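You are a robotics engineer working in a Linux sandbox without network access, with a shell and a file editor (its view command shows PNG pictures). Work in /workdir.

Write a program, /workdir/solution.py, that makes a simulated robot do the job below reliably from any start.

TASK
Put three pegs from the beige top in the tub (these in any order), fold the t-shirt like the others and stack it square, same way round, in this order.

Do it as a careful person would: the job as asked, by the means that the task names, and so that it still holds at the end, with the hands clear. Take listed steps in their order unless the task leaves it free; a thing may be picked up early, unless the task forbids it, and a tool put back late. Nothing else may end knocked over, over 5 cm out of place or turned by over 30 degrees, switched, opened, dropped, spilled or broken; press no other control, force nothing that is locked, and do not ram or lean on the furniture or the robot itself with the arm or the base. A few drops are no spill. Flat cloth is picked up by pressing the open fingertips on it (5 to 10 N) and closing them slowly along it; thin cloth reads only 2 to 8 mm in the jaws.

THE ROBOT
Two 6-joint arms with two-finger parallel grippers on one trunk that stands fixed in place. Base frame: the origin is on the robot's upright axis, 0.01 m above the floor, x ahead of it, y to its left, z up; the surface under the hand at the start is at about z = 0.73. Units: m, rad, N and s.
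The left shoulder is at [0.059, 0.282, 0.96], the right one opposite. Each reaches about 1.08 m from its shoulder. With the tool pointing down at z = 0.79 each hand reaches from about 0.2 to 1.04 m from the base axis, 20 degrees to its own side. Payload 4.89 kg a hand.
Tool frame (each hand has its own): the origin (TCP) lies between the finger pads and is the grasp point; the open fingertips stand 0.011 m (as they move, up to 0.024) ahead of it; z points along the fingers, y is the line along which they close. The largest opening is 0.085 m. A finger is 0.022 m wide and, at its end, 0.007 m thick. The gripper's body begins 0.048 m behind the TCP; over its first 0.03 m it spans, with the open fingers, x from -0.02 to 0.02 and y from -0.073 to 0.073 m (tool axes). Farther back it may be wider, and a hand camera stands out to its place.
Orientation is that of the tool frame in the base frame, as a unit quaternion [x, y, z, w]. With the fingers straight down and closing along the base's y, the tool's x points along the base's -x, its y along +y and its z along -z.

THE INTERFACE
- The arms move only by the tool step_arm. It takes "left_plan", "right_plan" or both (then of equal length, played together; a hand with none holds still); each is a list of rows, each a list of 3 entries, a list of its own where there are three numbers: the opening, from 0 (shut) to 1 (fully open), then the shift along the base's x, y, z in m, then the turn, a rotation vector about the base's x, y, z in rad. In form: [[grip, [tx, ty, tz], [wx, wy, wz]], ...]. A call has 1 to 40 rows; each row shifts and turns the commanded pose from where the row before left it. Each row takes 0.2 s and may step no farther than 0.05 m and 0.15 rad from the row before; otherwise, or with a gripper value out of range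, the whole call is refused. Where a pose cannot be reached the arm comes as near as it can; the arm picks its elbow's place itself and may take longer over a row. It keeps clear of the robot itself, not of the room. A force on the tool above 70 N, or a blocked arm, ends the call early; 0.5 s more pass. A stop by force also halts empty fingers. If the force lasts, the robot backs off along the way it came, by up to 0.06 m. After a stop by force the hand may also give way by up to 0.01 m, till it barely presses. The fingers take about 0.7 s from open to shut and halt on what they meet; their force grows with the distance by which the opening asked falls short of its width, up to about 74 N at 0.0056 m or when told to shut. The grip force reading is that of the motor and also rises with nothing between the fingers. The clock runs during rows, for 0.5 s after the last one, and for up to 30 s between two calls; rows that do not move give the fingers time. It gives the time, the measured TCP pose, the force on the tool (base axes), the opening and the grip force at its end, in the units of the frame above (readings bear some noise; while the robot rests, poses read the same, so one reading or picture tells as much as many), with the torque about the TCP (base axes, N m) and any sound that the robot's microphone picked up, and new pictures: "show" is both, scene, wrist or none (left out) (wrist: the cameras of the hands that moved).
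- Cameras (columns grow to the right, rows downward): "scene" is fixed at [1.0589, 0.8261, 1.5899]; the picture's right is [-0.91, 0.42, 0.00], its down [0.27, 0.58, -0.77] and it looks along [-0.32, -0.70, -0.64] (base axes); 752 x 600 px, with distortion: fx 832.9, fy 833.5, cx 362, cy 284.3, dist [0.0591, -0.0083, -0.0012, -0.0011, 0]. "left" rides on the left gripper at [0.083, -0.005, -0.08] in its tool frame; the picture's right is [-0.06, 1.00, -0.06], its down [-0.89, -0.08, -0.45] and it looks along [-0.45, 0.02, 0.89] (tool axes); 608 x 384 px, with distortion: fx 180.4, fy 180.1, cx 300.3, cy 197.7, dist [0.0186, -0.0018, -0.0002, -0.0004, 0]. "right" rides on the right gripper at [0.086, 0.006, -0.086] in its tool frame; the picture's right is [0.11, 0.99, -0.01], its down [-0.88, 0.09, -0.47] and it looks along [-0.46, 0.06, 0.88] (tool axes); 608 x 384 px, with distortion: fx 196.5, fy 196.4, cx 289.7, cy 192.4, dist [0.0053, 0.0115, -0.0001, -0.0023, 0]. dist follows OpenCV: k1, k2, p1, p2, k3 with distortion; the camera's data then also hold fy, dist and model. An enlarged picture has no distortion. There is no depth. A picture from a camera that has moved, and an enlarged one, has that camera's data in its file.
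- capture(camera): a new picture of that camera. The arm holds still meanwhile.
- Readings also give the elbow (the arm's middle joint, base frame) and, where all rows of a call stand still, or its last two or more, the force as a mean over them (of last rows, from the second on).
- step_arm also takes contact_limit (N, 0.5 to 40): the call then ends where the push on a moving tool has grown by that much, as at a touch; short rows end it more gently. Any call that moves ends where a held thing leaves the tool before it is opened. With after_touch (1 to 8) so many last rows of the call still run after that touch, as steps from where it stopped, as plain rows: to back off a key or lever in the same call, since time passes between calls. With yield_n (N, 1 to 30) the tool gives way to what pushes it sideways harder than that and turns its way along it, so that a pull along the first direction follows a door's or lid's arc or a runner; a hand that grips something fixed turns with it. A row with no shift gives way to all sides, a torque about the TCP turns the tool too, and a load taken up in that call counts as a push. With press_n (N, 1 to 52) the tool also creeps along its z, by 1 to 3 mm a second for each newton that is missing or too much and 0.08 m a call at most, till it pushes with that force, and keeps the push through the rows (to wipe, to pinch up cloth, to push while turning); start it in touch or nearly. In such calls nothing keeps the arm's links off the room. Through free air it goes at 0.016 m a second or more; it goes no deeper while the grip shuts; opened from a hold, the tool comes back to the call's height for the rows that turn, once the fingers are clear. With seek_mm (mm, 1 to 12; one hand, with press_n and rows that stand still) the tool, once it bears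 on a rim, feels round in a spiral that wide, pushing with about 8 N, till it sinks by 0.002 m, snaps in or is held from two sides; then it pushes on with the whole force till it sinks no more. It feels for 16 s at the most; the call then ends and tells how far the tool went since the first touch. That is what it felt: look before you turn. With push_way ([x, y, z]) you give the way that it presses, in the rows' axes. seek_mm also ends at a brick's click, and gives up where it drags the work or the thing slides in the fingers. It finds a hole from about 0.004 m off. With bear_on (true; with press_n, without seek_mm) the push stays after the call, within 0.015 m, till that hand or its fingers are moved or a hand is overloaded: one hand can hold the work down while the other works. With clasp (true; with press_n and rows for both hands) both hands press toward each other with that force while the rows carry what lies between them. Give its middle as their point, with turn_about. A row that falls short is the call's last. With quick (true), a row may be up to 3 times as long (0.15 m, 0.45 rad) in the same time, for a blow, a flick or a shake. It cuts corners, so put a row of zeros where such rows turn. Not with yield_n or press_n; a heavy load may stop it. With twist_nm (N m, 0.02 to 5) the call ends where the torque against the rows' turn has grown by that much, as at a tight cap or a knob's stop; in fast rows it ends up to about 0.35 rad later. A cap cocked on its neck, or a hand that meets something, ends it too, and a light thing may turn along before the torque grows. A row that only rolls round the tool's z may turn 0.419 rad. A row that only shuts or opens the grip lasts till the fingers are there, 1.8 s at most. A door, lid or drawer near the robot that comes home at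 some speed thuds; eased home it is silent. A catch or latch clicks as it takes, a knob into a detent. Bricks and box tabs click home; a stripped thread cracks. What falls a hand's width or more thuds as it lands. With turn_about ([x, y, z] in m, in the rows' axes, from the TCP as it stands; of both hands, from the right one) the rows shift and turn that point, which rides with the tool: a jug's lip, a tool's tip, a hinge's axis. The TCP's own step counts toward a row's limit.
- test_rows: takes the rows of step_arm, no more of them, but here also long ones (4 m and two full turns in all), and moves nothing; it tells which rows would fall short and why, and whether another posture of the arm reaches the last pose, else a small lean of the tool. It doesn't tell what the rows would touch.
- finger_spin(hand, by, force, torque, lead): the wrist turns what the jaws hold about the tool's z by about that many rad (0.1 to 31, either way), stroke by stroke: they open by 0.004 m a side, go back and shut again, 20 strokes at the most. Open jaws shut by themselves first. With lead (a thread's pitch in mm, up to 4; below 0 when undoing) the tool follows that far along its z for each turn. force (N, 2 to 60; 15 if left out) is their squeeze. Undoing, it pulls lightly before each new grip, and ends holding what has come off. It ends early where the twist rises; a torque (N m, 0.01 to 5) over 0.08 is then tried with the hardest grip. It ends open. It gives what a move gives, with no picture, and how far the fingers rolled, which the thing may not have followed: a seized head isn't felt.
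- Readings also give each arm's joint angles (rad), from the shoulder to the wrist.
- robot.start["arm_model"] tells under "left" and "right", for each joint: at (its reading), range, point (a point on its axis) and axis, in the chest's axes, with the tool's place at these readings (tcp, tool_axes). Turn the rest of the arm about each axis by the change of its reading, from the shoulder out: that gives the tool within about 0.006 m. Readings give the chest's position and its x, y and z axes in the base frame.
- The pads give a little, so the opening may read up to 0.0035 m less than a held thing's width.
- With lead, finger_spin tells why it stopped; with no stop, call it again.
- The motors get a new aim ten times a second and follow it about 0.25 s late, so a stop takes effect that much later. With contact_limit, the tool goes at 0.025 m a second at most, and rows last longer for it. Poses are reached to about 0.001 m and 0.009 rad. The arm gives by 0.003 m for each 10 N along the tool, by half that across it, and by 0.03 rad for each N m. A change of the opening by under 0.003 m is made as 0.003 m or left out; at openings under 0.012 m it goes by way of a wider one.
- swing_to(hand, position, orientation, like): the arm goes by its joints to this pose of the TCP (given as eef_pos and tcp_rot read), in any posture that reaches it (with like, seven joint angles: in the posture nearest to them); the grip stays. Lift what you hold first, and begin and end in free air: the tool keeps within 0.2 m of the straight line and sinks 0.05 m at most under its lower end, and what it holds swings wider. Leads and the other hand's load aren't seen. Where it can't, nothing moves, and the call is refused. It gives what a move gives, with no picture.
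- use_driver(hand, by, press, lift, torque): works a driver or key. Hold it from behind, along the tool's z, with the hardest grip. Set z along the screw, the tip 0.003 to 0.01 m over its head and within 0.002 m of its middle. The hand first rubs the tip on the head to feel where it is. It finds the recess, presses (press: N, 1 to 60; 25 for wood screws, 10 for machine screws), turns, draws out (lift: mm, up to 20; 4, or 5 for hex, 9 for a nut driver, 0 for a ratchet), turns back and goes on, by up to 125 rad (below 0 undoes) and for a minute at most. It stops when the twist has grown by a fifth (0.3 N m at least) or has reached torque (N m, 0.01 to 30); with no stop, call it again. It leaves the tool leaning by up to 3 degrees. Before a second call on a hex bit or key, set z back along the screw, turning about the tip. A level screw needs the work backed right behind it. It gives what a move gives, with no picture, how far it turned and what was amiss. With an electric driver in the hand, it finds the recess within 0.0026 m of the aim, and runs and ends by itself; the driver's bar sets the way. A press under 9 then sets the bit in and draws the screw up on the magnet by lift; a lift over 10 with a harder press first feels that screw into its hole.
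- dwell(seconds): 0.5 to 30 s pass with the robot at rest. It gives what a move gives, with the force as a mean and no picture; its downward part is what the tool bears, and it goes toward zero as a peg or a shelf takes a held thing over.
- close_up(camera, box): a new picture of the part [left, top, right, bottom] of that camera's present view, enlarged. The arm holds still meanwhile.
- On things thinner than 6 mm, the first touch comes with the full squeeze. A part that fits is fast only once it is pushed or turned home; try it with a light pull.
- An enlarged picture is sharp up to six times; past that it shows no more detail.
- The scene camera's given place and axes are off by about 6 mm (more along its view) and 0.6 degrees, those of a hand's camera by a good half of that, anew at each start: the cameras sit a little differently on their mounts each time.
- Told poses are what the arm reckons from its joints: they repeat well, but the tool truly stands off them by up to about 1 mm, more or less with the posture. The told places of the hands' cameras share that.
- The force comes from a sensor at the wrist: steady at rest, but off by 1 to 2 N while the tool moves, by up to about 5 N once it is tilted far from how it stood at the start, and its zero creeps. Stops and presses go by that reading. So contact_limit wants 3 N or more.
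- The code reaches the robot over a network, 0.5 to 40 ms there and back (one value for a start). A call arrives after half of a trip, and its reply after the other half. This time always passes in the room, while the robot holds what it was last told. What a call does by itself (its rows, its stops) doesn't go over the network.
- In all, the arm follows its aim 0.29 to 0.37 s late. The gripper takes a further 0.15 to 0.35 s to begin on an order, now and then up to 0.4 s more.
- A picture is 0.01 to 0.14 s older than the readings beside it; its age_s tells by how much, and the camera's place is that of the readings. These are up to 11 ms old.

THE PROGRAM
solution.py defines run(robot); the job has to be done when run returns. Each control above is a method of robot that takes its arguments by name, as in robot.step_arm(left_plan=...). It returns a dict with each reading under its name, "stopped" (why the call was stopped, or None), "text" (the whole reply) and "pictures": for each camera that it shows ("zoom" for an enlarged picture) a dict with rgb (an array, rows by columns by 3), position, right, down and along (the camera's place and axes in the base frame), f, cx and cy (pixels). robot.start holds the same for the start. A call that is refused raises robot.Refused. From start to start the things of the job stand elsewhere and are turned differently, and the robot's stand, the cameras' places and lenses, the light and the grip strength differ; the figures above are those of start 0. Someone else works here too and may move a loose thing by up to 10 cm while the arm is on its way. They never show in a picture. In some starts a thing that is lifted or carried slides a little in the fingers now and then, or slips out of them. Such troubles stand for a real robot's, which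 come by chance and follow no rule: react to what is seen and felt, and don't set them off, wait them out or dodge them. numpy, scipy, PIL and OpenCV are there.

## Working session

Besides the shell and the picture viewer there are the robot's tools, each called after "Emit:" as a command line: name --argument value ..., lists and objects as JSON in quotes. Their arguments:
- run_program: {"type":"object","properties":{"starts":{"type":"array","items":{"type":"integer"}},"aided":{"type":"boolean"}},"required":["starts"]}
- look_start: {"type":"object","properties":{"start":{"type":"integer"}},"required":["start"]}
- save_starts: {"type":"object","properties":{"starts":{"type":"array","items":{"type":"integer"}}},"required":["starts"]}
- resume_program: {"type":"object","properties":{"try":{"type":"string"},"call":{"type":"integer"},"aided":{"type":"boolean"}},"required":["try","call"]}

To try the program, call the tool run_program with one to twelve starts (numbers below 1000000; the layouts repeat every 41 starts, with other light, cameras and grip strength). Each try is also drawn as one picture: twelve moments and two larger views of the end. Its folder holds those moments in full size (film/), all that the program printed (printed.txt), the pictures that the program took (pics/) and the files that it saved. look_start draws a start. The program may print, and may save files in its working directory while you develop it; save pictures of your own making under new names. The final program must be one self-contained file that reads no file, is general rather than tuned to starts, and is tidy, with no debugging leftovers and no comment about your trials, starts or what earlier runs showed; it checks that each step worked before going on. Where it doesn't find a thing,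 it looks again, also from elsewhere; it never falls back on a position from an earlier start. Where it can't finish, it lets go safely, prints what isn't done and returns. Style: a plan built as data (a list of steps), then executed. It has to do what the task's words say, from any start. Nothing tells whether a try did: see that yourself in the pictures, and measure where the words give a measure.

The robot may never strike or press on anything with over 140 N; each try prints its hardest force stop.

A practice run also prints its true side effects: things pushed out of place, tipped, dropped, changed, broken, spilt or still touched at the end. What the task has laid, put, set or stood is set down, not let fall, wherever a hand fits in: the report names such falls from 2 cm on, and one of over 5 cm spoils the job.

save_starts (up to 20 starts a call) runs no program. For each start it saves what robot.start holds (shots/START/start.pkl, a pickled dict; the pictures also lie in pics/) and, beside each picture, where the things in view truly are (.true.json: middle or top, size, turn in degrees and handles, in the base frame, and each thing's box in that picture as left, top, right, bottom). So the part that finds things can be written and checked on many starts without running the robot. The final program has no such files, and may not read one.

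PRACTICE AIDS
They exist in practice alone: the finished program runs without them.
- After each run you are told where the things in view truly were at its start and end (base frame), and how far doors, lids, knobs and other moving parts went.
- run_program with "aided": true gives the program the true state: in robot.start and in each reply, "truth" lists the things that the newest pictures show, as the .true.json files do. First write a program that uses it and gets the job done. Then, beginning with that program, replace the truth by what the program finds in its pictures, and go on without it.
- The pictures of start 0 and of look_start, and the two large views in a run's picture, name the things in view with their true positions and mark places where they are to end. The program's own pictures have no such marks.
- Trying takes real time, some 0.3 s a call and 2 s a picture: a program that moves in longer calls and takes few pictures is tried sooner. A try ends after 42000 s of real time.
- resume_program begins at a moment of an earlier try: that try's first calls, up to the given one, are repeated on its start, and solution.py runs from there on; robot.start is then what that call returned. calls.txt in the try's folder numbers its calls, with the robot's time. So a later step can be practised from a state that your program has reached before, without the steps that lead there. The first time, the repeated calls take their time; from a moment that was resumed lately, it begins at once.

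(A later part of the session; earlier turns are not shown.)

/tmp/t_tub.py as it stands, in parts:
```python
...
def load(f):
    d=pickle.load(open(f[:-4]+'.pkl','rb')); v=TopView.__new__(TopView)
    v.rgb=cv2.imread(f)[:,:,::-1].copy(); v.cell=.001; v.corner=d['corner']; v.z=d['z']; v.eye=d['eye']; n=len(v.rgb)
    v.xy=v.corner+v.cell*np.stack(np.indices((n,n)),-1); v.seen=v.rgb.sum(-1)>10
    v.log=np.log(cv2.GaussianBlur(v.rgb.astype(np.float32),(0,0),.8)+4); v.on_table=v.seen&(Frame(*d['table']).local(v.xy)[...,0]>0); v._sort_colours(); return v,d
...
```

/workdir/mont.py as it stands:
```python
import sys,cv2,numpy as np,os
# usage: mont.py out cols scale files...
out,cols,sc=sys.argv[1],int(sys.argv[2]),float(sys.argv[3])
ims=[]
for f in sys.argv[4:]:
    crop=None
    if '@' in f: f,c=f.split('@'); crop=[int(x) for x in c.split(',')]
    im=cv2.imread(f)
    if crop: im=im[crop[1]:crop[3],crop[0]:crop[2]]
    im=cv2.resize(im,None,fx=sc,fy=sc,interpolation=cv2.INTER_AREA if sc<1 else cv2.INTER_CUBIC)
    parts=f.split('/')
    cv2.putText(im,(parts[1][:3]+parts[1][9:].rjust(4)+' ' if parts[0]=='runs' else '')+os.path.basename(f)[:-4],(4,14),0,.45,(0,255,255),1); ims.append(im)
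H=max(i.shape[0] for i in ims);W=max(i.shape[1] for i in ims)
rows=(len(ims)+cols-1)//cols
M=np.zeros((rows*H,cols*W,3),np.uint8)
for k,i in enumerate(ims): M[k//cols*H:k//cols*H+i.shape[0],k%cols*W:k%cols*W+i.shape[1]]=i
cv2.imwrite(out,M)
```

```bash
cd /workdir && sed -n 1,360p src/d_job.py
```

```text
# ---------------------------------------------------------------- the job

PEGS = 3
TUB_HEIGHT = 0.03
PILE_HEIGHT = 0.036
HEM_GRIP = HALF_BODY - 0.02     # each hand holds the hem this far from its middle
CUFF_GRIP = 0.118               # a cuff is taken this far down the shirt, near its top corner
OPEN_CUFF = 0.193               # an open sleeve reaches at least this far from the middle
SLIDE_OFF = 0.035               # opened fingers slide this far to leave the hem
OVERHANG = 0.046                # the folded shirt is slid this far over the table's edge


class Job:
    """What is known of the table and the things on it, and the steps of the work."""

    def __init__(self, robot):
        self.arms = Arms(robot)
        self.z = 0.74           # the table's height, until it has been felt
        self.table = None       # origin on the near edge, u across the table
        self.shirt_at = None    # the middle of the shirt while it lies face up
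        self.tub = None
        self.pile = None
        self.lie = None         # how the shirt lies: origin at its collar or fold, u to its hem
        self.packet = None      # the folded shirt

    # ------------------------------------------------------------ looking

    def travel(self, hand, pose, gap=None):
        self.arms.travel(hand, pose, self.z + 0.09, gap)

    def view(self, hand, points, height, zoom=True):
        """A top view of the region round the points, taken from where the hand is."""
        z, centre = self.z + height, (points.min(0) + points.max(0)) / 2
        picture = self.arms.picture(hand, points if zoom else None, z)
        half = np.ptp(points, axis=0).max() / 2 + 0.1
        return TopView(picture, self.arms.mounts[hand], centre, z, half, table=self.table)

    def look(self, points, height=0.003, zoom=True, **wishes):
        """The same, taken from above the points."""
        hand, pose = self.arms.viewpoint(points, self.z + height, **wishes)
        self.travel(hand, pose)
        return self.view(hand, points, height, zoom)

    def find(self, thing, points, height=0.003, **wishes):
        """Looks till a thing shows whole: first where it is expected, then round about."""
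        middle = points.mean(0)
        elsewhere = [Frame(middle, 0).box(-0.2, 0.2, y - 0.25, y + 0.25) for y in (0, 0.2, -0.2)]
        for attempt in range(6):
            view = self.look(points, height, zoom=attempt == 0, **wishes)
            blob = getattr(view, thing)()
            if view.whole(blob):
                return view, blob
            wishes = {"hands": wishes.get("hands", HANDS)}
            if blob is not None:
                points = bounding_box(view.xy[blob], 0.0).corners(0.05)
            elif elsewhere:
                points = elsewhere.pop(0)
        raise Trouble(f"the {thing} cannot be seen")

    def find_tub(self, near, **wishes):
        region = Frame(near, self.table.yaw).box(-0.1, 0.1, -0.1, 0.1)
        view, blob = self.find("tub", region, TUB_HEIGHT, **wishes)
        self.tub = fit_box(view.outline(blob), self.tub.frame.yaw if self.tub else self.table.yaw)
        return view

    def find_pile(self, near):
        region = Frame(near, self.table.yaw).box(-0.14, 0.14, -0.14, 0.14)
        self.pile = fit_pile(*self.find("pile", region, PILE_HEIGHT - 0.006, hands=("right",)))

    def find_edge(self, guess, depth, turns, above):
        region = guess.box(-depth, 0.02, -0.22, 0.22)
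        for rise in (0.26, 0.34, 0.42):
            view = self.look(region, 0, zoom=False, above=above, lowest=rise)
            edge = find_table_edge(view, guess, depth, turns)
            if edge:
                return edge
        raise Trouble("the table's edge cannot be seen")

    def survey(self):
        """Finds the table's edges and height, trues the cameras and finds tub and pile."""
        ahead = Frame((0.83, self.arms.pose("right")[1] + 0.08), 0)
        view, blob = self.find("shirt", ahead.box(-0.26, 0.24, -0.3, 0.3))
        self.shirt_at = view.xy[blob].mean(0)
        hem = Frame((view.xy[blob][:, 0].min(), self.shirt_at[1]), 0)
        turns = np.radians(np.arange(-25, 25.1, 0.5))
        self.table = self.find_edge(hem.moved(0.06), 0.2, turns, hem.at(0.04, 0))
        self.feel_table()
        for hand in HANDS:
            self.true_camera(hand)
        self.table = self.find_edge(self.table.moved(0.04), 0.1, turns / 5, self.table.at(0.04, 0))
        by_wall = self.table.moved(0.25, -0.42, np.pi / 2)
        self.arms.fence = self.find_edge(by_wall, 0.3, [0], self.table.at(0.2, -0.2))
        note("fence", self.table.local(self.arms.fence.origin))
        self.find_pile(self.shirt_at - 0.32 * self.table.v)
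        self.find_tub(self.shirt_at + 0.29 * self.table.v)

    def feel_table(self):
        """Touches a bare spot to learn the table's height."""
        view = self.look(self.table.box(0, 0.2, 0, 0.36), zoom=False)
        room = ndimage.distance_transform_edt(view.bare()) * view.cell
        detour = np.linalg.norm(view.xy - self.table.at(0.05, 0.2), axis=-1)
        spot = view.peak(np.minimum(room, 0.045) - 0.1 * detour)
        hand, (pose,) = handiest(lambda hand: [make_pose(spot, self.z + 0.035, 0)])
        self.travel(hand, pose, gap=0.0)
        if not self.arms.move(hand, shifted(pose, z=-0.07), speed=0.02, contact_limit=4):
            raise Trouble("the table was not felt")
        self.z = self.arms.pose(hand)[2] - 0.001

    def true_camera(self, hand):
        """Looks at one place from four sides to learn how the camera really sits."""
        centre = self.table.at(0.1, 0.08 if hand == "left" else -0.02)
        region = Frame(centre, self.table.yaw).box(-0.07, 0.07, -0.11, 0.11)
        pictures = []
        for yaw, lowest in ((-1.6, 0.24), (-0.5, 0.38), (0.5, 0.2), (1.6, 0.3)):
            self.travel(*self.arms.viewpoint(region, self.z, (hand,), yaws=[yaw * SIDE[hand]], lowest=lowest))
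            pictures.append(self.arms.raw_picture(hand))
        self.arms.mounts[hand].calibrate(pictures, centre, self.z + 0.005, self.table)

    # ------------------------------------------------------------ pegs

    def stow_pegs(self):
        """Lays pegs side by side in the tub till all three show in it."""
        laid = 0
        for _ in range(10):
            inside = find_springs(self.find_tub(self.tub.frame.origin), self.tub)
            note("springs", len(inside), "laid", laid)
            if min(laid, len(inside)) >= PEGS:
                return
            peg = self.loose_peg()
            if peg is None:
                break
            hand = min(HANDS, key=lambda hand: max(length(place - shoulder(hand)[:2])
                                                   for place in (peg.origin, self.tub.frame.origin)))
            taken = self.tub.frame.local(inside)[:, 0]
            slot = max((0.021, 0.0, -0.021), key=lambda u: np.abs(taken - u).min(initial=0.014))
            if self.take_peg(hand, peg) and self.lay_peg(hand, slot):
                laid += 1
        if peg or max(laid, len(inside)) < PEGS:
            raise Trouble("not all three pegs are in the tub")

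    def loose_peg(self):
        """Looks the table over, beginning at the tub, till a peg shows."""
        beside = self.table.moved(0, self.table.local(self.tub.frame.origin)[1])
        for u, v in ((0.1, -0.08), (0.1, 0.08), (0.28, -0.14), (0.3, 0.08), (0.1, -0.28), (0.3, -0.32)):
            view = self.look(beside.moved(u, v).box(-0.11, 0.11, -0.13, 0.13), 0.008)
            pegs = [peg for peg in find_pegs(view, self.tub) if beside.local(peg.origin)[1] < 0.22]
            if pegs:
                return max(pegs, key=lambda peg: length(peg.origin - self.tub.frame.origin))
        return None

    def peg_pose(self, hand, xy, height, yaw):
        yaw = nearest_turn(yaw, -SIDE[hand] * 0.9)
        pose = leaned(hand, make_pose(xy, self.z + 0.06, yaw), heading(yaw), most=0.3)
        pose[2] = self.z + height + FINGER / 2 * np.sin(length(pose[4:]))
        return leaned(hand, pose)

    def take_peg(self, hand, peg):
        """Looks again from close above, then takes the peg; tells whether it is held."""
        for _ in range(3):
            over = leaned(hand, shifted(self.peg_pose(hand, peg.origin, 0, peg.yaw), z=0.09))
            self.travel(hand, over, gap=0.026)
            bars = find_pegs(self.view(hand, peg.box(-0.06, 0.06, -0.08, 0.08), 0.008), self.tub)
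            if not bars:
                return False
            expected = peg.origin
            peg = min(bars, key=lambda bar: length(bar.origin - expected))
            if length(peg.origin - expected) < 0.008:
                break
        if self.jaw_room(peg) < 0.009 and self.jaw_room(peg.moved(0, 0, np.pi / 2)) > OPEN / 2:
            self.draw_peg_clear(hand, peg)
            return False
        grasp = self.peg_pose(hand, peg.origin, 0.003, peg.yaw)
        self.shut_on_peg(hand, grasp, np.clip(2 * self.jaw_room(peg) - 0.006, 0.019, 0.026), 0.007)
        self.arms.move(hand, leaned(hand, shifted(grasp, z=0.042)), speed=0.12)
        return self.holds_peg(hand)

    def jaw_room(self, frame):
        """How far a finger may open along a frame's v before it would land on the tub's rim."""
        u, v = np.abs(frame.local(self.tub.border())).T
        return np.min(v, where=u < FINGER / 2 + 0.002, initial=0.1) - 0.011

    def shut_on_peg(self, hand, grasp, gap, shut):
        self.arms.move(hand, shifted(grasp, z=0.038), gap=gap)
        self.arms.move(hand, grasp, speed=0.025, contact_limit=6)
        if self.arms.pose(hand)[2] < grasp[2] + 0.005:
            self.arms.set_jaws([hand], shut)

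    def draw_peg_clear(self, hand, peg):
        """Takes a peg that lies close along the tub by its ends and draws it away."""
        grasp = self.peg_pose(hand, peg.origin, -0.003, peg.yaw + np.pi / 2)
        self.shut_on_peg(hand, grasp, OPEN, 0.064)
        away = -0.022 * np.sign(peg.local(self.tub.frame.origin)[1]) * peg.v
        self.arms.move(hand, shifted(self.arms.pose(hand), away, 0.001), speed=0.05)
        self.let_go([hand], gap=OPEN)

    def holds_peg(self, hand):
        return 0.0075 < self.arms.gap(hand) < 0.02 and self.arms.squeeze(hand) > 3

    def lay_peg(self, hand, slot):
        """Carries the peg low over the rim and, if the tub is still there, sets it on its floor."""
        for _ in range(4):
            tub = self.tub
            rest = self.peg_pose(hand, tub.frame.at(slot, 0), 0.008, tub.frame.yaw + np.pi / 2)
            over = leaned(hand, shifted(rest, z=0.037))
            self.arms.move(hand, over)
            if not self.holds_peg(hand):
                return False
            view = self.view(hand, tub.corners(0.04), TUB_HEIGHT, zoom=False)
            yellow = view.morph(view.yellow, cv2.MORPH_OPEN, 0.012)
            within = view.area(yellow & view.inside(tub.corners()))
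            astray = view.area(yellow & ~view.inside(tub.corners(0.008)))
            note("yellow", within, astray)
            if within > 0.001 and astray < 0.1 * within:
                self.arms.move(hand, rest, speed=0.025, contact_limit=4)
                if self.arms.pose(hand)[2] < rest[2] + 0.015:
                    self.arms.set_jaws([hand], 0.019)
                    self.arms.move(hand, over, speed=0.12)
                    return True
                self.arms.move(hand, over, speed=0.12)
            self.find_tub(tub.frame.origin, hands=(hand,))
        raise Trouble("a peg could not be set in the tub")

    # ------------------------------------------------------------ handling cloth

    def pinch_pose(self, hand, xy, closing, near_yaw=0.0, dip=0.0):
        """Fingertips on the cloth, the jaws closing along a way; dip lowers the hind finger."""
        yaw = nearest_turn(bearing(closing) + np.pi / 2, near_yaw)
        pose = make_pose(xy, self.z + 0.004, yaw, dip * closing)
        pose = leaned(hand, pose, heading(yaw), span=EASY_STRETCH)
        return leaned(hand, shifted(pose, z=FINGER / 2 * np.sin(length(pose[4:]))), most=1.0)

    def pinch(self, poses, gap, toward):
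        """Scoops up an edge of the cloth with each hand at its pose; tells whether all hold some."""
        empty = list(poses)
        if len(poses) == 1:
            self.travel(empty[0], shifted(poses[empty[0]], z=0.025), gap=gap)
        else:
            for hand in HANDS:
                self.arms.park(hand, self.z + 0.09)
            self.arms.follow({hand: [leaned(hand, shifted(poses[hand], z=0.08))] for hand in HANDS}, gap=gap)
        for force in (6, 8, 10):
            self.arms.follow({hand: [shifted(poses[hand], z=0.006)] for hand in empty})
            self.arms.press_and_shut(empty, force, toward)
            empty = [hand for hand in empty if not self.holds_cloth(hand)]
            if not empty:
                return True
            gap += 0.006
            self.arms.follow({hand: [shifted(pose, z=0.025) for pose in (self.arms.pose(hand), poses[hand])]
                              for hand in empty})
            self.arms.set_jaws(empty, gap)
        self.let_go(list(poses))
        return False

    def holds_cloth(self, *hands):
        return all(0.001 < self.arms.gap(hand) < 0.015 and self.arms.squeeze(hand) > 0.6 for hand in hands)

    def let_go(self, hands, slide=None, height=0.005, gap=0.018):
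        """Opens the jaws and rises; a slide at some height off the cloth's edge uncurls that edge."""
        self.arms.set_jaws(hands, gap)
        paths = {}
        for hand in hands:
            off = self.arms.pose(hand)
            if slide is not None:
                off = skimming(leaned(hand, shifted(off, slide)), gap, self.z + height)
            paths[hand] = [off, leaned(hand, shifted(off, z=0.06), most=1.0)]
        self.arms.follow(paths, speed=0.12)

    def slide(self, spot, height, shift):
        """Slides the shirt over the table under the open fingertips."""
        lie = self.lie
        hand, ends = handiest(lambda hand: [self.pinch_pose(hand, xy, lie.v) for xy in (spot, spot + shift)])
        lean = max((pose[4:] for pose in ends), key=length)
        over = make_pose(spot, self.z + height, nearest_turn(lie.yaw, 0), lean)
        self.travel(hand, over, gap=0.07)
        self.arms.move(hand, shifted(over, z=-height - 0.01), speed=0.025, contact_limit=3)
        end = shifted(self.arms.pose(hand), shift)
        self.arms.move(hand, end, leaned(hand, shifted(end, z=0.06)), speed=0.07)
        self.lie = Frame(lie.origin + shift, lie.yaw)

    def comb(self, *ends):
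        """Draws the fingertips along just above the flat shirt, which rolls open a flap lying on it."""
        ends = self.lie.world(ends)
        upright = [make_pose(xy, self.z, nearest_turn(bearing(ends[1] - ends[0]), 0)) for xy in ends]
        hand, poses = handiest(lambda hand: [leaned(hand, pose, span=EASY_STRETCH) for pose in upright])
        first, last = (skimming(pose, 0.012, self.z + 0.0082) for pose in poses)
        self.travel(hand, shifted(first, z=0.03), gap=0.012)
        self.arms.move(hand, first, last, leaned(hand, shifted(last, z=0.06)), speed=0.1)

    def comb_cuff(self, side, begin, end):
        end = min(end, self.room(self.lie, side, 0.08, 0.15) - 0.02)
        self.comb((0.108, side * begin), (0.115, side * end))

    def room(self, frame, side, near, far):
        """How far the table is free of tub and pile to one side of a frame's u axis."""
        u, v = frame.local(np.vstack([self.tub.border(), self.pile.border()])).T
        return np.min(side * v, where=(u > near) & (u < far) & (side * v > 0), initial=0.3)

    def free_range(self, frame):
        """How far the spread shirt may shift to the right and to the left of a frame."""
        parts = ((0.03, 0.14, CUFF_TOP[1]), (0.14, 0.19, 0.2), (0.19, 0.4, HALF_BODY + 0.02))
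        return [side * min(self.room(frame, side, near, far) - half for near, far, half in parts)
                for side in (-1, 1)]

    # ------------------------------------------------------------ turning the shirt over

    def look_at_front(self):
        """Finds how the shirt lies face up and gives its outline."""
        region = Frame(self.shirt_at, self.table.yaw).box(-0.22, 0.2, -0.24, 0.24)
        view, blob = self.find("shirt", region, above=self.shirt_at - 0.1 * self.table.u)
        self.shirt_at = view.xy[blob].mean(0)
        self.lie = fit_shirt(view, blob, self.table.yaw + np.pi)
        return self.lie.local(view.outline(blob))

    def open_hem(self):
        """Combs out a corner of the hem that lies turned over."""
        corners = np.array([(SHIRT_LENGTH, -HALF_BODY), (SHIRT_LENGTH, HALF_BODY)])
        for _ in range(4):
            edge = self.look_at_front()
            folds = [edge[np.linalg.norm(edge - corner, axis=1).argmin()] for corner in corners]
            corner, fold = max(zip(corners, folds), key=lambda pair: length(pair[0] - pair[1]))
            depth = length(corner - fold)
            note("corner", depth)
            if depth < 0.028:
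                return
            out = (corner - fold) / depth
            self.comb(fold - (depth + 0.025) * out, corner + 0.015 * out)
        raise Trouble("the hem does not lie open")

    def open_cuffs(self):
        """Combs out a cuff that lies turned over; a whole sleeve falls open as the shirt is lifted."""
        edge = self.look_at_front()
        for side, _ in product((1, -1), range(2)):
            folds = spans(edge * [1, side], [0.085, 0.11])[:, 1]
            if folds.min() > 0.142 and folds.max() < OPEN_CUFF:
                note("front cuff", side, folds)
                self.comb_cuff(side, 2 * folds.min() - CUFF_TOP[1] - 0.017, 0.21)
                edge = self.look_at_front()

    def take_hem(self):
        """Lifts the hem a little with a hand near each of its corners."""
        for _ in range(4):
            edge, lie = self.look_at_front(), self.lie
            margin = self.table.local(lie.world(edge))[:, 0].min()
            note("hem margin", margin)
            if margin < 0.012:
                self.slide(lie.at(0.15, 0), 0.025, (0.03 - margin) * self.table.u)
                continue
            poses = {}
            for hand in HANDS:
                v = -SIDE[hand] * HEM_GRIP
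                spot = lie.at(spans(edge[:, ::-1], [v])[0, 1] - 0.005, v)
                poses[hand] = self.pinch_pose(hand, spot, -lie.u, -SIDE[hand] * np.pi / 2, dip=0.06)
            if self.pinch(poses, 0.03, -lie.u):
                self.arms.follow({hand: [shifted(poses[hand], z=0.07)] for hand in HANDS}, speed=0.15)
                if self.holds_cloth(*HANDS):
                    return
                back = {hand: [shifted(poses[hand], 0.02 * lie.u, 0.012)] for hand in HANDS}
                self.arms.follow(back, speed=0.1)
```

```bash
cd /workdir && sed -n 361,700p src/d_job.py; cat dev/hooks.py dev/offl.py dev/rep.sh
```

```text
                self.let_go(HANDS, SLIDE_OFF * lie.u)
        raise Trouble("the hem was not caught")

    def lane(self):
        """Where to lay the turned shirt: between pile and tub, near both arms."""
        lane = self.table.moved(0.025, self.table.local(self.shirt_at)[1])
        right, left = self.free_range(lane)
        note("lane", right, left)
        return lane.moved(0, max(left - 0.035, min(left - 0.01, (left + right) / 2)))

    def turn_over(self):
        """Hangs the shirt by its hem before the table's edge and draws it back on, face down."""
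        def at(hand, u, height):
            place, yaw = lane.at(u, SIDE[hand] * HEM_GRIP), lane.yaw - SIDE[hand] * np.pi / 2
            return leaned(hand, make_pose(place, self.z + height, yaw))

        def through(stations, speed):
            self.arms.follow({hand: [at(hand, *station) for station in stations] for hand in HANDS}, speed)

        self.take_hem()
        lane, end = self.lane(), SHIRT_LENGTH - 0.028
        while end > 0.2 and not all(reaches(hand, at(hand, end + SLIDE_OFF, 0.02)) for hand in HANDS):
            end -= 0.005
        through([(0.055, 0.15), (0.025, 0.3), (-0.105, 0.37), (-0.095, 0.22)], 0.2)
        through([(0.025, 0.2), (0.155, 0.124), (end - 0.03, 0.03), (end, 0.016)], 0.08)
        self.let_go(HANDS, SLIDE_OFF * lane.u)
        self.lie = lane.moved(end + 0.028 - SHIRT_LENGTH)

    def look_at_back(self):
        """Finds how the turned shirt lies and gives its outline; only its front has stripes."""
        view, blob = self.find("shirt", self.lie.world(OUTLINE * [1.15, 1.1] - [0.03, 0]))
        self.lie = fit_shirt(view, blob, self.lie.yaw)
        if view.red[view.inside(self.lie.box(0.08, SHIRT_LENGTH, -HALF_BODY, HALF_BODY))].mean() < 0.8:
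            raise Trouble("the shirt does not lie spread on its face")
        return self.lie.local(view.outline(blob))

    def settle(self):
        """Slides the shirt till it lies clear of the table's edge, the tub and the pile."""
        for attempt in range(3):
            edge, lie = self.look_at_back(), self.lie
            margin = self.table.local(lie.at(0, np.array([-0.06, 0.06])))[:, 0].min()
            right, left = self.free_range(lie.moved(max(0.02 - margin, 0)))
            ahead = 0.025 - margin if margin < 0.008 else 0.0
            aside = min(left - 0.01, (left + right) / 2) if min(left, -right) < 0.005 else 0.0
            note("settle margin", margin, right, left)
            shift = ahead * lie.u + np.clip(aside, -0.04, 0.04) * lie.v
            if length(shift) < 0.012 or attempt == 2:
                return edge
            self.slide(lie.at(0.175, 0) + 0.07 * shift / length(shift), 0.015, shift)

    def spread_sleeves(self):
        """Combs open the cuffs that have flopped over; one that lies underneath is left as it is."""
        edge = self.look_at_back()
        for side in (1, -1):
            for reach in (0.145, 0.21, 0.21):
                note("cuff", side, spans(edge * [1, side], [0.11, 0.135])[:, 1])
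                if (spans(edge * [1, side], [0.11, 0.135])[:, 1] > [OPEN_CUFF, OPEN_CUFF - 0.015]).all():
                    break
                before = self.lie
                self.comb_cuff(side, 0.1, reach)
                edge = self.look_at_back()
                dragged = side * before.local(self.lie.at(0.11, 0))[1]
                note("dragged", dragged)
                if dragged > 0.015:
                    edge = self.settle()
                    break

    # ------------------------------------------------------------ folding

    def outline(self, half_width):
        """The outline of the shirt at its full length, in the frame it lies in."""
        view, blob = self.find("shirt", self.lie.box(-0.03, 0.39, -half_width, half_width), 0.008,
                               above=self.lie.at(0.16, 0), lowest=0.3)
        edge = self.lie.local(view.outline(blob))
        hem = edge[edge[:, 0] > 0.3, 1]
        if not hem.min(initial=0) < 0 < hem.max(initial=0):
            raise Trouble("the shirt no longer lies straight")
        return edge

    def fold_sides(self):
        """Turns in whatever lies beyond the fold lines, and looks after each move."""
        edge = self.outline(CUFF_TOP[1] + 0.03)
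        for side, part in product((1, -1), (self.sleeve_fold, self.hem_fold)):
            for attempt in range(4):
                fold = part(side, edge * [1, side])
                if fold is None:
                    break
                if attempt == 3:
                    raise Trouble("the sides do not stay folded")
                self.turn_in(side, *fold)
                edge = self.outline(np.abs(edge[:, 1]).max() + 0.03)
                note("strip", part.__name__, np.round(1000 * spans(edge, (0.04, 0.11, 0.18, 0.26, 0.33))).astype(int).tolist())
        self.lie = fit_folded(self.lie.world(edge), self.lie.yaw).near_end()

    def sleeve_fold(self, side, points):
        """Where and how deeply to take a sleeve that is still out, where to lay it, and how high to go."""
        upper = points[points[:, 0] < 0.19]
        cuff = spans(points, [CUFF_GRIP])[0, 1]
        u, v = (CUFF_GRIP, cuff) if cuff > 0.115 else upper[upper[:, 1].argmax()]
        if v < 0.11:
            return None
        v = min(v, self.room(self.lie, side, u - 0.025, u + 0.025) - 0.033)
        line = self.pile.width / 2 + (0.008 if side > 0 else 0.004)
        slack = np.interp(v, (0.14, 0.19), (0.0, 0.012))
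        bite = np.clip(v - HALF_BODY, 0.014, 0.026)
        return (u, v), bite, (u, 2 * line - v + bite + slack), max(v - bite - 0.078, 0.045)

    def hem_fold(self, _side, points):
        """The same for a corner of the hem that has not come along with its sleeve."""
        u = points[points[:, 1] > 0, 0].max() - 0.025
        lower = points[(points[:, 0] > 0.27) & (points[:, 0] < u)]
        edge = lower[(lower @ [0.3, 1]).argmax()]
        if edge[1] < 0.103:
            return None
        return edge, 0.024, (u, self.pile.width - HALF_BODY + 0.02), 0.04

    def turn_in(self, side, edge, bite, goal, rise):
        """Scoops up the cloth at a point of its edge and lays it over toward the middle."""
        lie, gap = self.lie, bite + 0.01
        inward = -side * lie.v
        spot = lie.at(edge[0], side * (edge[1] - bite + gap / 2))
        end = make_pose(lie.at(goal[0], side * goal[1]), self.z + 0.03, lie.yaw, -0.8 * inward)
        hand, (grasp, _) = handiest(lambda hand: [self.pinch_pose(hand, spot, inward, dip=0.05), end])
        note("turn_in", hand, np.round(lie.local(lie.origin + grasp[4:]), 2), np.round(lie.local(lie.origin + leaned(hand, end)[4:]), 2))
        if not self.pinch({hand: grasp}, gap, inward):
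            return
        held = self.arms.pose(hand)
        arc = [shifted(held + (end - held) * (1 - cos) / 2, 0.17 * rise * sin * inward, rise * sin)
               for cos, sin in heading(np.linspace(0, np.pi, 9)[1:]).T]
        self.arms.move(hand, *[leaned(hand, pose) for pose in arc], speed=0.14)
        self.let_go([hand], 0.045 * inward, 0.012)

    def shoulder_pose(self, hand, grip, frame, u, height, lean=0.0):
        """A grip is how far down the shirt and how far aside the hand holds its shoulder."""
        deeper, v = grip
        pose = make_pose(frame.at(u + (deeper if lean >= 0 else -deeper), v), self.z + height,
                         frame.yaw - SIDE[hand] * np.pi / 2, lean * frame.u - 0.08 * SIDE[hand] * frame.v)
        return leaned(hand, leaned(hand, pose, frame.v, most=0.3 + abs(lean)), frame.u)

    def carry_shoulders(self, grips, frame, stations):
        """Takes both shoulders through stations (u, height, lean); tells whether they are still held."""
        self.arms.follow({hand: [self.shoulder_pose(hand, grip, frame, *station) for station in stations]
                          for hand, grip in grips.items()}, speed=0.12)
        return self.holds_cloth(*HANDS)

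    def take_shoulders(self):
        """Takes the strip by the corners beside its collar and gives each hand's grip."""
        for _ in range(4):
            points = self.lie.world(self.outline(0.12))
            lie = self.lie = fit_folded(points, self.lie.yaw).near_end()
            margin = self.table.local(lie.origin)[0]
            if margin < 0.008:
                self.slide(lie.at(0.24, 0), 0.03, (0.03 - margin) * lie.u)
                continue
            edge = lie.local(points)
            asides = spans(edge, [0.045])[0, ::-1] + [-0.014, 0.014]
            slants = np.clip(spans(edge[:, ::-1], asides)[:, 0] - 0.009, 0, 0.03)
            grips = dict(zip(HANDS, zip(slants, asides)))
            note("grips", grips)
            poses = {hand: self.shoulder_pose(hand, grips[hand], lie, 0.016, 0.006, 0.06) for hand in HANDS}
            if self.pinch(poses, 0.044, lie.u):
                if self.carry_shoulders(grips, lie, [(0.025, 0.02)]):
                    return grips
                self.let_go(HANDS, -0.02 * lie.u)
        raise Trouble("the shoulders were not caught")

    def fold_half(self):
        """Draws the strip nearer by its shoulders and lays them over on the hem."""
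        grips = self.take_shoulders()
        taut = (grips["left"][1] - grips["right"][1]) / 2 + 0.002
        grips = {hand: (grips[hand][0], SIDE[hand] * taut) for hand in HANDS}
        hem = self.lie.moved(0.25 - self.table.local(self.lie.origin)[0])
        if not self.carry_shoulders(grips, hem, [(-0.315, 0.03), (-0.255, 0.11), (-0.19, 0.15)]):
            raise Trouble("a shoulder slipped from the fingers")
        hem = self.find_hem(hem)
        self.carry_shoulders(grips, hem, [(-0.13, 0.15, -0.1), (-0.078, 0.12, -0.3),
                                          (-0.056, 0.07, -0.4), (-0.052, 0.035, -0.4)])
        self.let_go(HANDS, 0.05 * hem.u, 0.016, gap=0.025)
        self.lie = hem.moved(-0.16)
        self.packet = self.look_at_packet()
        if np.abs(np.subtract(self.packet[1:], self.pile[1:])).max() > 0.04:
            raise Trouble("the shirt has not folded to the size of the others")

    def find_hem(self, expected):
        """The middle of the strip's hem; each hand's camera sees the corner on its side."""
        corners = []
        for hand in HANDS:
            view = self.view(hand, expected.box(-0.08, 0.04, -0.1, 0.1), 0.008, zoom=False)
            blob = view.shirt()
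            if blob is None:
                return expected
            points = expected.local(view.outline(blob)) * [1, SIDE[hand]]
            end = spans(points[:, ::-1], [0.04])[0, 1]
            corners.append((end, SIDE[hand] * spans(points, [end - 0.03])[0, 1]))
        note("hem", corners)
        u, v = np.clip(np.mean(corners, 0), -0.025, 0.025)
        return expected.moved(u, v, v / 0.2)

    def look_at_packet(self):
        region = self.lie.box(-0.03, 0.21, -0.12, 0.12)
        view, blob = self.find("shirt", region, 0.016, hands=("right",), lowest=0.3)
        packet = fit_folded(view.outline(blob), self.lie.yaw)
        self.lie = packet.near_end()
        note("packet", packet[1:], self.table.local(self.lie.origin), self.lie.yaw - self.table.yaw)
        return packet

    # ------------------------------------------------------------ stacking

    def stacking_ways(self, overhang, skew, pitch, steep):
        """Poses to take the packet by its fold, lift it over the pile, lay it down and leave it.

        The hand is turned by skew against the packet.  It points below the level by pitch
        as it takes hold and by steep as it lets go.  The packet hangs from the fingers, so
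        it is lowered beyond the pile's collar end and laid back over the pile in an arc.
        """
        def at(frame, u, height, nose_down, back=0.0):
            level = make_pose((0, 0), 0, frame.yaw + skew - np.pi / 2, np.pi / 2 * heading(frame.yaw + skew))
            turned = pose_of(np.zeros(3), Rotation.from_rotvec([*(nose_down * frame.v), 0]) * attitude(level))
            place = frame.at(u, 0.015 * np.sin(skew)) - back * heading(frame.yaw + skew * np.cos(nose_down))
            return make_pose(place, self.z + height, nearest_turn(turned[3], level[3], 2 * np.pi), turned[4:])

        lie, pile, top = self.lie, self.pile.frame, PILE_HEIGHT
        bite = min(overhang - 0.003 - FINGER / 2 * abs(np.sin(skew)), 0.055)
        end = bite - self.packet.length / 2 + 0.003
        take = [at(lie, bite, 0.12, pitch, bite + 0.02),
                at(lie, bite, 0.014, pitch, bite + 0.02),
                at(lie, bite, 0.014, pitch)]
        lift = [at(lie, bite + 0.02, 0.075, pitch),
                at(lie, bite + 0.05, top + 0.19, pitch),
                at(pile, 0.115, top + 0.19, steep - 0.22)]
        lay = [at(pile, 0.115, top + 0.12, steep - 0.19),
               at(pile, 0.06, top + 0.102, steep - 0.15),
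               at(pile, 0.01, top + 0.078, steep - 0.1),
               at(pile, end + 0.02, top + 0.046, steep),
               at(pile, end, top + 0.022, steep)]
        leave = [at(pile, end, top + 0.03, steep),
                 at(pile, end, top + 0.033, steep + 0.15, bite + 0.022),
                 at(pile, end, top + 0.1, steep + 0.15, bite + 0.022),
                 at(pile, end, top + 0.15, max(steep + 0.1, 1.2), bite)]
        return take, lift, lay, leave

    def choose_ways(self, overhang):
        """The straightest and most level ways of stacking that the arm can follow."""
        choices = product(np.arange(-3, 3) * 0.15, (0.12, 0.27, 0.42), (0.44, 0.8, 1.1, 1.3, 1.5, 1.65, 1.8))
        for choice in sorted(choices, key=lambda choice: np.abs(choice) @ [1, 1.1, 0.7]):
            ways = self.stacking_ways(overhang, *choice)
            if self.arms.can_follow("right", [pose for way in ways for pose in way]):
                note("choice", choice, overhang)
                return ways
        raise Trouble("the arm cannot bring the shirt to the pile")

    def take_packet(self):
        """Slides the fold out over the table's edge and takes it by its faces; gives the ways on."""
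        for _ in range(4):
            overhang = -self.table.local(self.lie.origin)[0]
            if overhang < 0.025:
                self.slide(self.lie.at(0.08, 0), 0.045, (overhang - OVERHANG) * self.lie.u)
            seen = self.look_at_packet()
            self.lie = seen.frame.moved(seen.length / 2 - max(seen.length, self.packet.length - 0.006))
            overhang = -self.table.local(self.lie.origin)[0]
            if overhang < 0.025:
                continue
            take, *ways_on = self.choose_ways(overhang)
            self.arms.move("right", *take[:2], gap=OPEN)
            self.arms.move("right", take[2], speed=0.06)
            self.arms.set_jaws(["right"], 0)
            if self.holds_cloth("right"):
                return ways_on
            self.arms.set_jaws(["right"], OPEN)
            self.arms.move("right", take[1], take[0])
        raise Trouble("the folded shirt was not caught")

    def stack(self):
        self.find_pile(self.pile.frame.origin)
        lift, lay, leave = self.take_packet()
        self.arms.move("right", *lift, speed=0.14)
        if not self.holds_cloth("right"):
            raise Trouble("the folded shirt slipped from the fingers")
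        self.arms.move("right", *lay, speed=0.08)
        self.arms.move("right", leave[0], speed=0.008, gap=0.05)
        self.arms.move("right", *leave[1:], speed=0.08)

    def check_stack(self):
        """Compares the edges of the laid shirt with those of the pile."""
        pile = self.pile
        view, blob = self.find("shirt", pile.corners(0.04), PILE_HEIGHT + 0.018, hands=("right",), lowest=0.3)
        edge = pile.frame.local(view.outline(blob))
        beyond = np.array([-edge.min(0), edge.max(0)]) - [pile.length / 2, pile.width / 2]
        note("result", np.round(fit_folded(edge, 0)[1:], 3), np.round(1000 * beyond.T.ravel()), round(fit_folded(edge, 0).frame.yaw, 2), "pile", np.round(pile[1:], 3))
        if np.abs(beyond).max() > 0.025:
            raise Trouble("the shirt does not lie square on the pile")
        print(f"The shirt is stacked, its edges within {1000 * np.abs(beyond).max():.0f} mm of the pile's.")

    def stand_clear(self):
        """Sets down on the table whatever is still held and takes the hands away."""
        arms = self.arms
        held = {hand: arms.pose(hand) for hand in HANDS
                if arms.asked_gap[hand] + 0.001 < arms.gap(hand) < 0.02 and arms.squeeze(hand) > 1}
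        if held and self.table:
            shift = max(0.0, *(0.2 - self.table.local(pose[:2])[0] for pose in held.values())) * self.table.u
            ways = {hand: [leaned(hand, shifted(pose, shift, drop)) for drop in (0, self.z + 0.008 - pose[2])]
                    for hand, pose in held.items()}
            arms.follow(ways, contact_limit=5)
            self.let_go(list(held), gap=0.025)
        for hand in HANDS:
            arms.park(hand, self.z + 0.15)


PLAN = [
    ("look the table over", Job.survey),
    ("put the three pegs in the tub", Job.stow_pegs),
    ("open out the shirt's hem", Job.open_hem),
    ("open out its cuffs", Job.open_cuffs),
    ("turn the shirt face down", Job.turn_over),
    ("lay it clear for folding", Job.settle),
    ("spread its sleeves", Job.spread_sleeves),
    ("fold its sides in", Job.fold_sides),
    ("fold the collar over to the hem", Job.fold_half),
    ("stack the shirt on the pile", Job.stack),
    ("make sure that it lies square", Job.check_stack),
]


def run(robot):
    job = Job(robot)
    for index, (_, step) in enumerate(PLAN):
        try:
            step(job)
        except (Trouble, ValueError, robot.Refused) as trouble:
            print(f"Stopped: {trouble}. Not done: {'; '.join(name for name, _ in PLAN[index:])}.")
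            break
    try:
        job.stand_clear()
    except (Trouble, robot.Refused) as trouble:
        print(f"The hands could not be taken clear: {trouble}.")


# ---- development hooks
import time as _time, pickle as _pickle, sys as _sys, traceback as _tb
_run = run
class _Spy:
    def __init__(s, robot):
        s.r = robot; s.start = robot.start; s.Refused = robot.Refused; s.n = 0; s.t0 = _time.time(); s.log = open('log.txt', 'w', buffering=1); s.truth = None; s.k = 0
    def note(s, *a):
        import re; print(re.sub(r'(\d\.\d{4})\d+', r'\1', ' '.join(map(str, a)).replace('np.float64', '')), file=s.log)
    def where(s):
        return '/'.join(f.name for f in _tb.extract_stack() if hasattr(Job, f.name) and f.name not in ('travel', '__init__'))
    def __getattr__(s, name):
        def call(**k):
            w = s.where()
            cloth = name == 'step_arm' and not w.startswith(('survey', 'stow')) and 'look' not in w and w and (any(0 < k[p][-1][0] < .2 or k[p][-1][0] == 0 for p in k if p.endswith('_plan')))
            L = getattr(s.r, name)(**k); s.n += 1
            if L.get('truth'): s.truth = L['truth']
            if name == 'step_arm':
                s.note(f"[{s.n}] {w} t={L['clock']:.1f} w={_time.time()-s.t0:.0f}", *[f"| {h[0]} {L[h+'_eef_pos']} F{L[h+'_contact_force']} g{L[h+'_finger_gap']} {L[h+'_grip_force']}" for h in HANDS if h+'_plan' in k], (L['stopped'] or '')[:150])
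                if SNAP and not w.startswith(('survey', 'stow')) and 'look' not in w and any(k[p][-1][0] == 0 and L[p[:-5]+'_finger_gap'] > .0005 for p in k if p.endswith('_plan')):
                    p = s.r.capture(camera='scene')['pictures']['scene']; s.n += 1
                    cv2.imwrite(f's{s.n:03d}_{w.split("/")[0]}.jpg', p['rgb'][:, :, ::-1])
            return L
        return call
_view = Job.view
def _view2(self, hand, points, height, zoom=True):
    v = _view(self, hand, points, height, zoom); s = self.arms.robot
    im = v.rgb[:, :, ::-1].copy(); im[~v.seen] //= 2
    name = f'v{s.n:03d}_{s.where().split("/")[0]}'
    cv2.imwrite(name + '.jpg', im, [1, 93])
    _pickle.dump(dict(corner=v.corner, z=v.z, eye=v.eye, hand=hand, truth=s.truth, err={h: self.arms.mounts[h].error for h in HANDS}, z0=self.z,
        **{k: (f.origin, f.yaw) for k, f in (('table', self.table), ('back', self.lie), ('pile', self.pile and self.pile.frame), ('tub', self.tub and self.tub.frame)) if f}), open(name + '.pkl', 'wb'))
    s.note('   view', name, hand, np.round(v.eye, 3))
    return v
Job.view = _view2
def run(robot):
    spy = _Spy(robot)
    K.update(VARIANTS.get(robot.start['pictures'].get('scene',{}).get('f'), {})) if 'K' in globals() else 0
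    globals()['note'] = spy.note
    jobs = []; init = Job.__init__
    def init2(self, r): init(self, r); jobs.append(self)
    Job.__init__ = init2
    try: _run(spy)
    finally:
        j = jobs[0]
        spy.note('z', j.z, 'table', j.table and (j.table.origin, j.table.yaw), 'pile', j.pile and (j.pile.frame.origin, j.pile.frame.yaw, j.pile[1:]), 'err', {h: np.round(j.arms.mounts[h].error*1000, 1) for h in HANDS})

_pl=Arms._play
def _pl2(self,rows,**o):
    want={h:self.tool(h)[0]+np.sum([r[1] for r in rows[h]],0) for h in rows}
    r=_pl(self,rows,**o)
    for h in rows:
        e=self.tool(h)[0]-want[h]
        if not r and 'press_n' not in o and length(e)>.006: note('SHORT',h,np.round(e,3),self.reading[h+'_joint angles'],self.reading[h+'_elbow'],round(pose_stretch(h,self.pose(h)),3),self.reading['text'][:400].replace('\n',' ').split('clock')[0])
    return r
Arms._play=_pl2
import sys,glob,pickle,numpy as np,cv2
sys.path.insert(0,'/workdir')
exec(open('/workdir/src/a_geom.py').read()+open('/workdir/src/b_see.py').read())
def load(f):
    d=pickle.load(open(f[:-4]+'.pkl','rb')); v=TopView.__new__(TopView)
    v.rgb=cv2.imread(f)[:,:,::-1].copy(); v.cell=.001; v.corner=d['corner']; v.z=d['z']; v.eye=d['eye']; n=len(v.rgb)
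    v.xy=v.corner+v.cell*np.stack(np.indices((n,n)),-1); v.seen=v.rgb.sum(-1)>10
    v.log=np.log(cv2.GaussianBlur(v.rgb.astype(np.float32),(0,0),.8)+4); v.on_table=v.seen&(Frame(*d['table']).local(v.xy)[...,0]>0); v._sort_colours(); return v,d
if __name__=='__main__':
  ims=[]
  for dd in sorted(glob.glob('/workdir/runs/00[678]_*')):
    f=sorted(glob.glob(dd+'/v*stow*.jpg'))[-1]
    v,d=load(f); b=v.tub()
    if b is None: continue
    box=fit_box(v.outline(b),0); c=np.round((box.frame.origin-v.corner)*1000).astype(int)
    if min(c)<70: continue
    sl=np.s_[c[0]-70:c[0]+70,c[1]-70:c[1]+70]
    y=np.percentile(v.cool[b],30)
    w=np.clip((v.cool/y*-1+1),0,1)
    ims.append(np.vstack([v.rgb[sl][:,:,::-1],np.repeat((255*w[sl]).astype(np.uint8)[...,None],3,2)])); print(dd[-11:],round(y,2),np.round(box[1:],3),end='; ')
  cv2.imwrite('/workdir/pics/m0.png',np.hstack(ims[4:16]))
rm -f pics/m0.png; PER=4 python3 dev/endsheet.py $1 ${2:-0.8}; ./lg.sh $1 "^(result|dragged 0.0[1-9])|stopped.*(blocked|limit)" | cut -c1-130 | sed 's/pile.*//' | tr '\n' ' ' | sed 's/==/\n/g'
```

```bash
cd /workdir && ls runs/034_start99 runs/034_start99/pics | head -60; cat runs/034_start99/log.txt | cut -c1-260; cat runs/034_start99/printed.txt; for s in 99 95 94; do for f in $(ls runs/034_start$s/pics/*.json | head -3); do echo $f; cat $f | tr -d '\n ' | cut -c1-600; echo; done; done
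```

```text
runs/034_start99:
calls.txt
film
film.png
log.txt
pics
printed.txt
solution.py
v005_survey.jpg
v005_survey.pkl
v007_survey.jpg
v007_survey.pkl
v009_survey.jpg
v009_survey.pkl
v011_survey.jpg
v011_survey.pkl
v013_survey.jpg
v013_survey.pkl
v015_survey.jpg
v015_survey.pkl

runs/034_start99/pics:
000_left.json
000_left.png
000_right.json
000_right.png
000_scene.json
000_scene.png
001_left.json
001_left.png
002_right.json
002_right.png
005_right.json
005_right.png
008_right.json
008_right.png
010_right.json
010_right.png
012_right.json
012_right.png
014_right.json
014_right.png
017_right.json
017_right.png
[3] survey/find/look t=2.1 w=4 | l [0.4998, 0.4601, 1.0824] F[0.8, -0.1, -0.1] g0.0851 0.0 
[4] survey/find/look t=4.2 w=6 | r [0.7958, -0.176, 1.1675] F[-0.3, -1.0, -0.2] g0.0851 0.1 
   view v005_survey right [ 0.706 -0.22   1.223]
[6] survey/find/look t=9.1 w=9 | r [0.8321, -0.1426, 1.1842] F[0.3, 0.3, -0.8] g0.0851 0.1 
   view v007_survey right [ 0.84  -0.105  1.293]
[8] survey/find/look t=10.4 w=11 | r [0.8432, -0.1283, 1.1896] F[-0.3, -0.1, 0.2] g0.0851 0.1 
   view v009_survey right [ 0.864 -0.086  1.294]
[10] survey/find/look t=11.7 w=12 | r [0.8292, -0.141, 1.1489] F[-0.1, 0.0, 0.3] g0.0851 0.0 
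   view v011_survey right [ 0.837 -0.104  1.257]
[12] survey/find/look t=13.0 w=13 | r [0.8445, -0.1266, 1.189] F[0.1, -0.1, -0.7] g0.0851 0.1 
   view v013_survey right [ 0.867 -0.083  1.293]
[14] survey/find/look t=14.4 w=14 | r [0.8291, -0.1411, 1.1492] F[0.4, -0.3, -0.1] g0.0851 0.1 
   view v015_survey right [ 0.836 -0.105  1.258]
[16] stand_clear t=20.0 w=18 | r [0.5007, -0.4004, 1.0828] F[-0.4, 0.0, 0.1] g0.0851 0.0 
z 0.74 table None pile None err {'left': array([0., 0., 0., 0., 0., 0.]), 'right': array([0., 0., 0., 0., 0., 0.])}
Stopped: the shirt cannot be seen. Not done: look the table over; put the three pegs in the tub; open out the shirt's hem; open out its cuffs; turn the shirt face down; lay it clear for folding; spread its sleeves; fold its sides in; fold the collar over to the hem; stack the shirt on the pile; make sure that it lies square.
runs/034_start99/pics/000_left.json
{"position":[0.5322,0.3331,1.097],"right":[0.0103,0.9985,0.0545],"down":[0.8629,-0.0364,0.5041],"along":[0.5053,0.0418,-0.8619],"f":230.0,"cx":292.3,"cy":193.3,"fy":230.8,"dist":[-0.0103,-0.0009,0.0016,-0.0007,0],"model":"radial","age_s":0.043}

runs/034_start99/pics/000_right.json
{"position":[0.4833,-0.2633,1.1541],"right":[-0.0535,0.9981,-0.0334],"down":[0.8635,0.063,0.5004],"along":[0.5015,-0.0021,-0.8652],"f":217.5,"cx":295.2,"cy":189.9,"fy":217.5,"dist":[-0.0018,-0.0071,-0.0015,0.0011,0],"model":"radial","age_s":0.035}

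runs/034_start99/pics/000_scene.json
{"position":[1.1162,-0.1831,1.5679],"right":[0.3525,0.9358,0.0],"down":[0.7767,-0.2926,-0.5577],"along":[-0.5219,0.1966,-0.83],"f":756.9,"cx":373.7,"cy":315.9,"fy":755.7,"dist":[0.0875,-0.0287,0.0012,-0.0019,0],"model":"radial","age_s":0.083}

runs/034_start95/pics/000_left.json
{"position":[0.6014,0.3185,1.1129],"right":[0.008,0.998,0.0626],"down":[0.8972,-0.0348,0.4402],"along":[0.4415,0.0527,-0.8957],"f":202.7,"cx":310.4,"cy":188.3,"fy":203.1,"dist":[0.0304,0.0031,-0.001,0.0002,0],"model":"radial","age_s":0.039}

runs/034_start95/pics/000_right.json
{"position":[0.465,-0.2848,1.1016],"right":[0.0436,0.9989,0.0165],"down":[0.8696,-0.0461,0.4916],"along":[0.4918,-0.0071,-0.8707],"f":225.9,"cx":305.3,"cy":192.1,"fy":226.0,"dist":[-0.0189,-0.0027,0.0,0.001,0],"model":"radial","age_s":0.049}

runs/034_start95/pics/000_scene.json
{"position":[1.1986,-0.2419,1.4603],"right":[0.3842,0.9233,0.0],"down":[0.677,-0.2817,-0.6799],"along":[-0.6278,0.2612,-0.7333],"f":739.7,"cx":389.5,"cy":311.6,"fy":740.9,"dist":[0.0814,-0.0088,0.0003,0.0002,0],"model":"radial","age_s":0.049}

runs/034_start94/pics/000_left.json
{"position":[0.5932,0.2116,1.0732],"right":[-0.0397,0.9983,0.0414],"down":[0.8673,0.0137,0.4976],"along":[0.4963,0.0556,-0.8664],"f":225.8,"cx":311.9,"cy":189.4,"fy":226.0,"dist":[-0.002,0.0067,-0.0005,-0.0002,0],"model":"radial","age_s":0.038}

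runs/034_start94/pics/000_right.json
{"position":[0.468,-0.3015,1.084],"right":[0.0702,0.9936,0.088],"down":[0.8934,-0.1019,0.4376],"along":[0.4438,0.0479,-0.8948],"f":224.7,"cx":299.8,"cy":193.2,"fy":224.9,"dist":[0.0553,-0.023,-0.0008,0.0005,0],"model":"radial","age_s":0.056}

runs/034_start94/pics/000_scene.json
{"position":[1.2721,0.2329,1.3698],"right":[-0.4039,0.9148,0.0],"down":[0.6133,0.2708,-0.742],"along":[-0.6788,-0.2997,-0.6704],"f":656.9,"cx":374.0,"cy":297.9,"fy":656.0,"dist":[0.0486,-0.0012,0.001,0.0002,0],"model":"radial","age_s":0.03}
```

```bash
cd /workdir && rm -f pics/m0.png && python3 mont.py pics/m0.png 2 1.0 runs/034_start99/pics/002_right.png runs/034_start99/pics/008_right.png runs/034_start99/pics/010_right.png runs/034_start95/pics/001_left.png; cat runs/034_start99/pics/002_right.json | tr -d '\n '; echo; cat runs/034_start99/pics/008_right.json | tr -d '\n '; echo; head -5 runs/034_start99/calls.txt | cut -c1-300; python3 - <<'E'
import pickle,glob,numpy as np
from scipy.spatial.transform import Rotation as R
for f in sorted(glob.glob('/workdir/shots/*/start.pkl')):
    d=pickle.load(open(f,'rb'))
    print(f.split('/')[-2],*[ (np.round(R.from_quat(d[h+'_tcp_rot']).inv().apply(np.array(d['pictures'][h]['position'])-d[h+'_eef_pos']),3),d['pictures'][h]['f']) for h in ('left','right')])
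E
```

```text
{"position":[0.4834,-0.263,1.1541],"right":[-0.0537,0.9981,-0.0332],"down":[0.8635,0.0631,0.5004],"along":[0.5014,-0.0018,-0.8652],"f":217.5,"cx":295.2,"cy":189.9,"fy":217.5,"dist":[-0.0018,-0.0071,-0.0015,0.0011,0],"model":"radial","age_s":0.049}
{"position":[0.8404,-0.1051,1.2926],"right":[0.8755,-0.4672,0.1234],"down":[-0.4783,-0.8742,0.0835],"along":[0.0688,-0.1321,-0.9889],"f":217.5,"cx":295.2,"cy":189.9,"fy":217.5,"dist":[-0.0018,-0.0071,-0.0015,0.0011,0],"model":"radial","age_s":0.042}
1 0.1 s capture
2 0.1 s capture
3 2.1 s step_arm
4 4.2 s step_arm
5 4.2 s capture
0 (array([ 0.083, -0.006, -0.078]), 180.4) (array([ 0.086,  0.005, -0.086]), 196.5)
1 (array([ 0.083,  0.004, -0.081]), 183.2) (array([ 0.081,  0.003, -0.082]), 244.0)
10 (array([ 0.078, -0.007, -0.08 ]), 243.5) (array([ 0.085, -0.005, -0.084]), 231.0)
11 (array([ 0.079, -0.002, -0.081]), 228.3) (array([ 0.084,  0.003, -0.082]), 178.8)
12 (array([ 0.083,  0.001, -0.08 ]), 217.2) (array([ 0.076,  0.005, -0.08 ]), 263.2)
125 (array([ 0.076,  0.005, -0.082]), 224.9) (array([ 0.082, -0.005, -0.085]), 217.1)
13 (array([ 0.085,  0.003, -0.085]), 223.2) (array([ 0.08 ,  0.003, -0.085]), 224.3)
14 (array([ 0.077, -0.   , -0.083]), 204.1) (array([ 0.084, -0.004, -0.084]), 199.1)
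15 (array([ 0.077, -0.003, -0.079]), 219.9) (array([ 0.082,  0.001, -0.083]), 231.0)
16 (array([ 0.074,  0.004, -0.082]), 187.8) (array([ 0.081, -0.002, -0.08 ]), 270.5)
166 (array([ 0.076, -0.007, -0.079]), 212.8) (array([ 0.081, -0.001, -0.085]), 207.0)
17 (array([ 0.079, -0.002, -0.082]), 200.7) (array([ 0.078,  0.003, -0.082]), 187.2)
18 (array([ 0.083,  0.003, -0.083]), 189.2) (array([ 0.083, -0.001, -0.082]), 209.9)
19 (array([ 0.083,  0.002, -0.08 ]), 208.0) (array([ 0.083,  0.004, -0.081]), 207.1)
2 (array([ 0.08 ,  0.005, -0.085]), 202.0) (array([ 0.082, -0.003, -0.085]), 225.9)
207 (array([ 0.082,  0.002, -0.082]), 239.6) (array([ 0.082, -0.002, -0.081]), 194.9)
248 (array([ 0.079,  0.003, -0.083]), 212.0) (array([ 0.084,  0.004, -0.082]), 231.3)
3 (array([ 0.078, -0.004, -0.081]), 202.4) (array([ 0.081, -0.005, -0.085]), 221.1)
4 (array([ 0.08 ,  0.004, -0.08 ]), 176.5) (array([ 0.085, -0.007, -0.085]), 209.0)
41 (array([ 0.076,  0.002, -0.084]), 205.6) (array([ 0.076,  0.   , -0.078]), 202.8)
42 (array([ 0.081,  0.001, -0.079]), 204.8) (array([ 0.08 ,  0.005, -0.082]), 255.5)
43 (array([ 0.081,  0.003, -0.082]), 189.6) (array([ 0.083,  0.001, -0.083]), 190.8)
45 (array([ 0.082,  0.001, -0.08 ]), 252.3) (array([ 0.083,  0.001, -0.079]), 247.0)
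48 (array([ 0.079, -0.004, -0.084]), 197.9) (array([ 0.079, -0.005, -0.083]), 210.9)
49 (array([ 0.079,  0.001, -0.08 ]), 204.5) (array([ 0.083, -0.004, -0.079]), 272.9)
5 (array([ 0.084,  0.003, -0.083]), 239.3) (array([ 0.077, -0.002, -0.082]), 222.0)
50 (array([ 0.08 , -0.003, -0.083]), 199.4) (array([ 0.079, -0.001, -0.08 ]), 219.1)
6 (array([ 0.074, -0.003, -0.078]), 187.9) (array([ 0.084,  0.004, -0.081]), 244.0)
7 (array([ 0.08 , -0.004, -0.082]), 213.1) (array([ 0.082, -0.004, -0.084]), 200.8)
8 (array([ 0.078,  0.004, -0.085]), 179.5) (array([ 0.081,  0.004, -0.081]), 188.7)
84 (array([ 0.085, -0.001, -0.083]), 186.7) (array([ 0.083, -0.005, -0.078]), 204.9)
9 (array([ 0.078, -0.001, -0.08 ]), 201.5) (array([ 0.08 , -0.003, -0.079]), 202.6)
```

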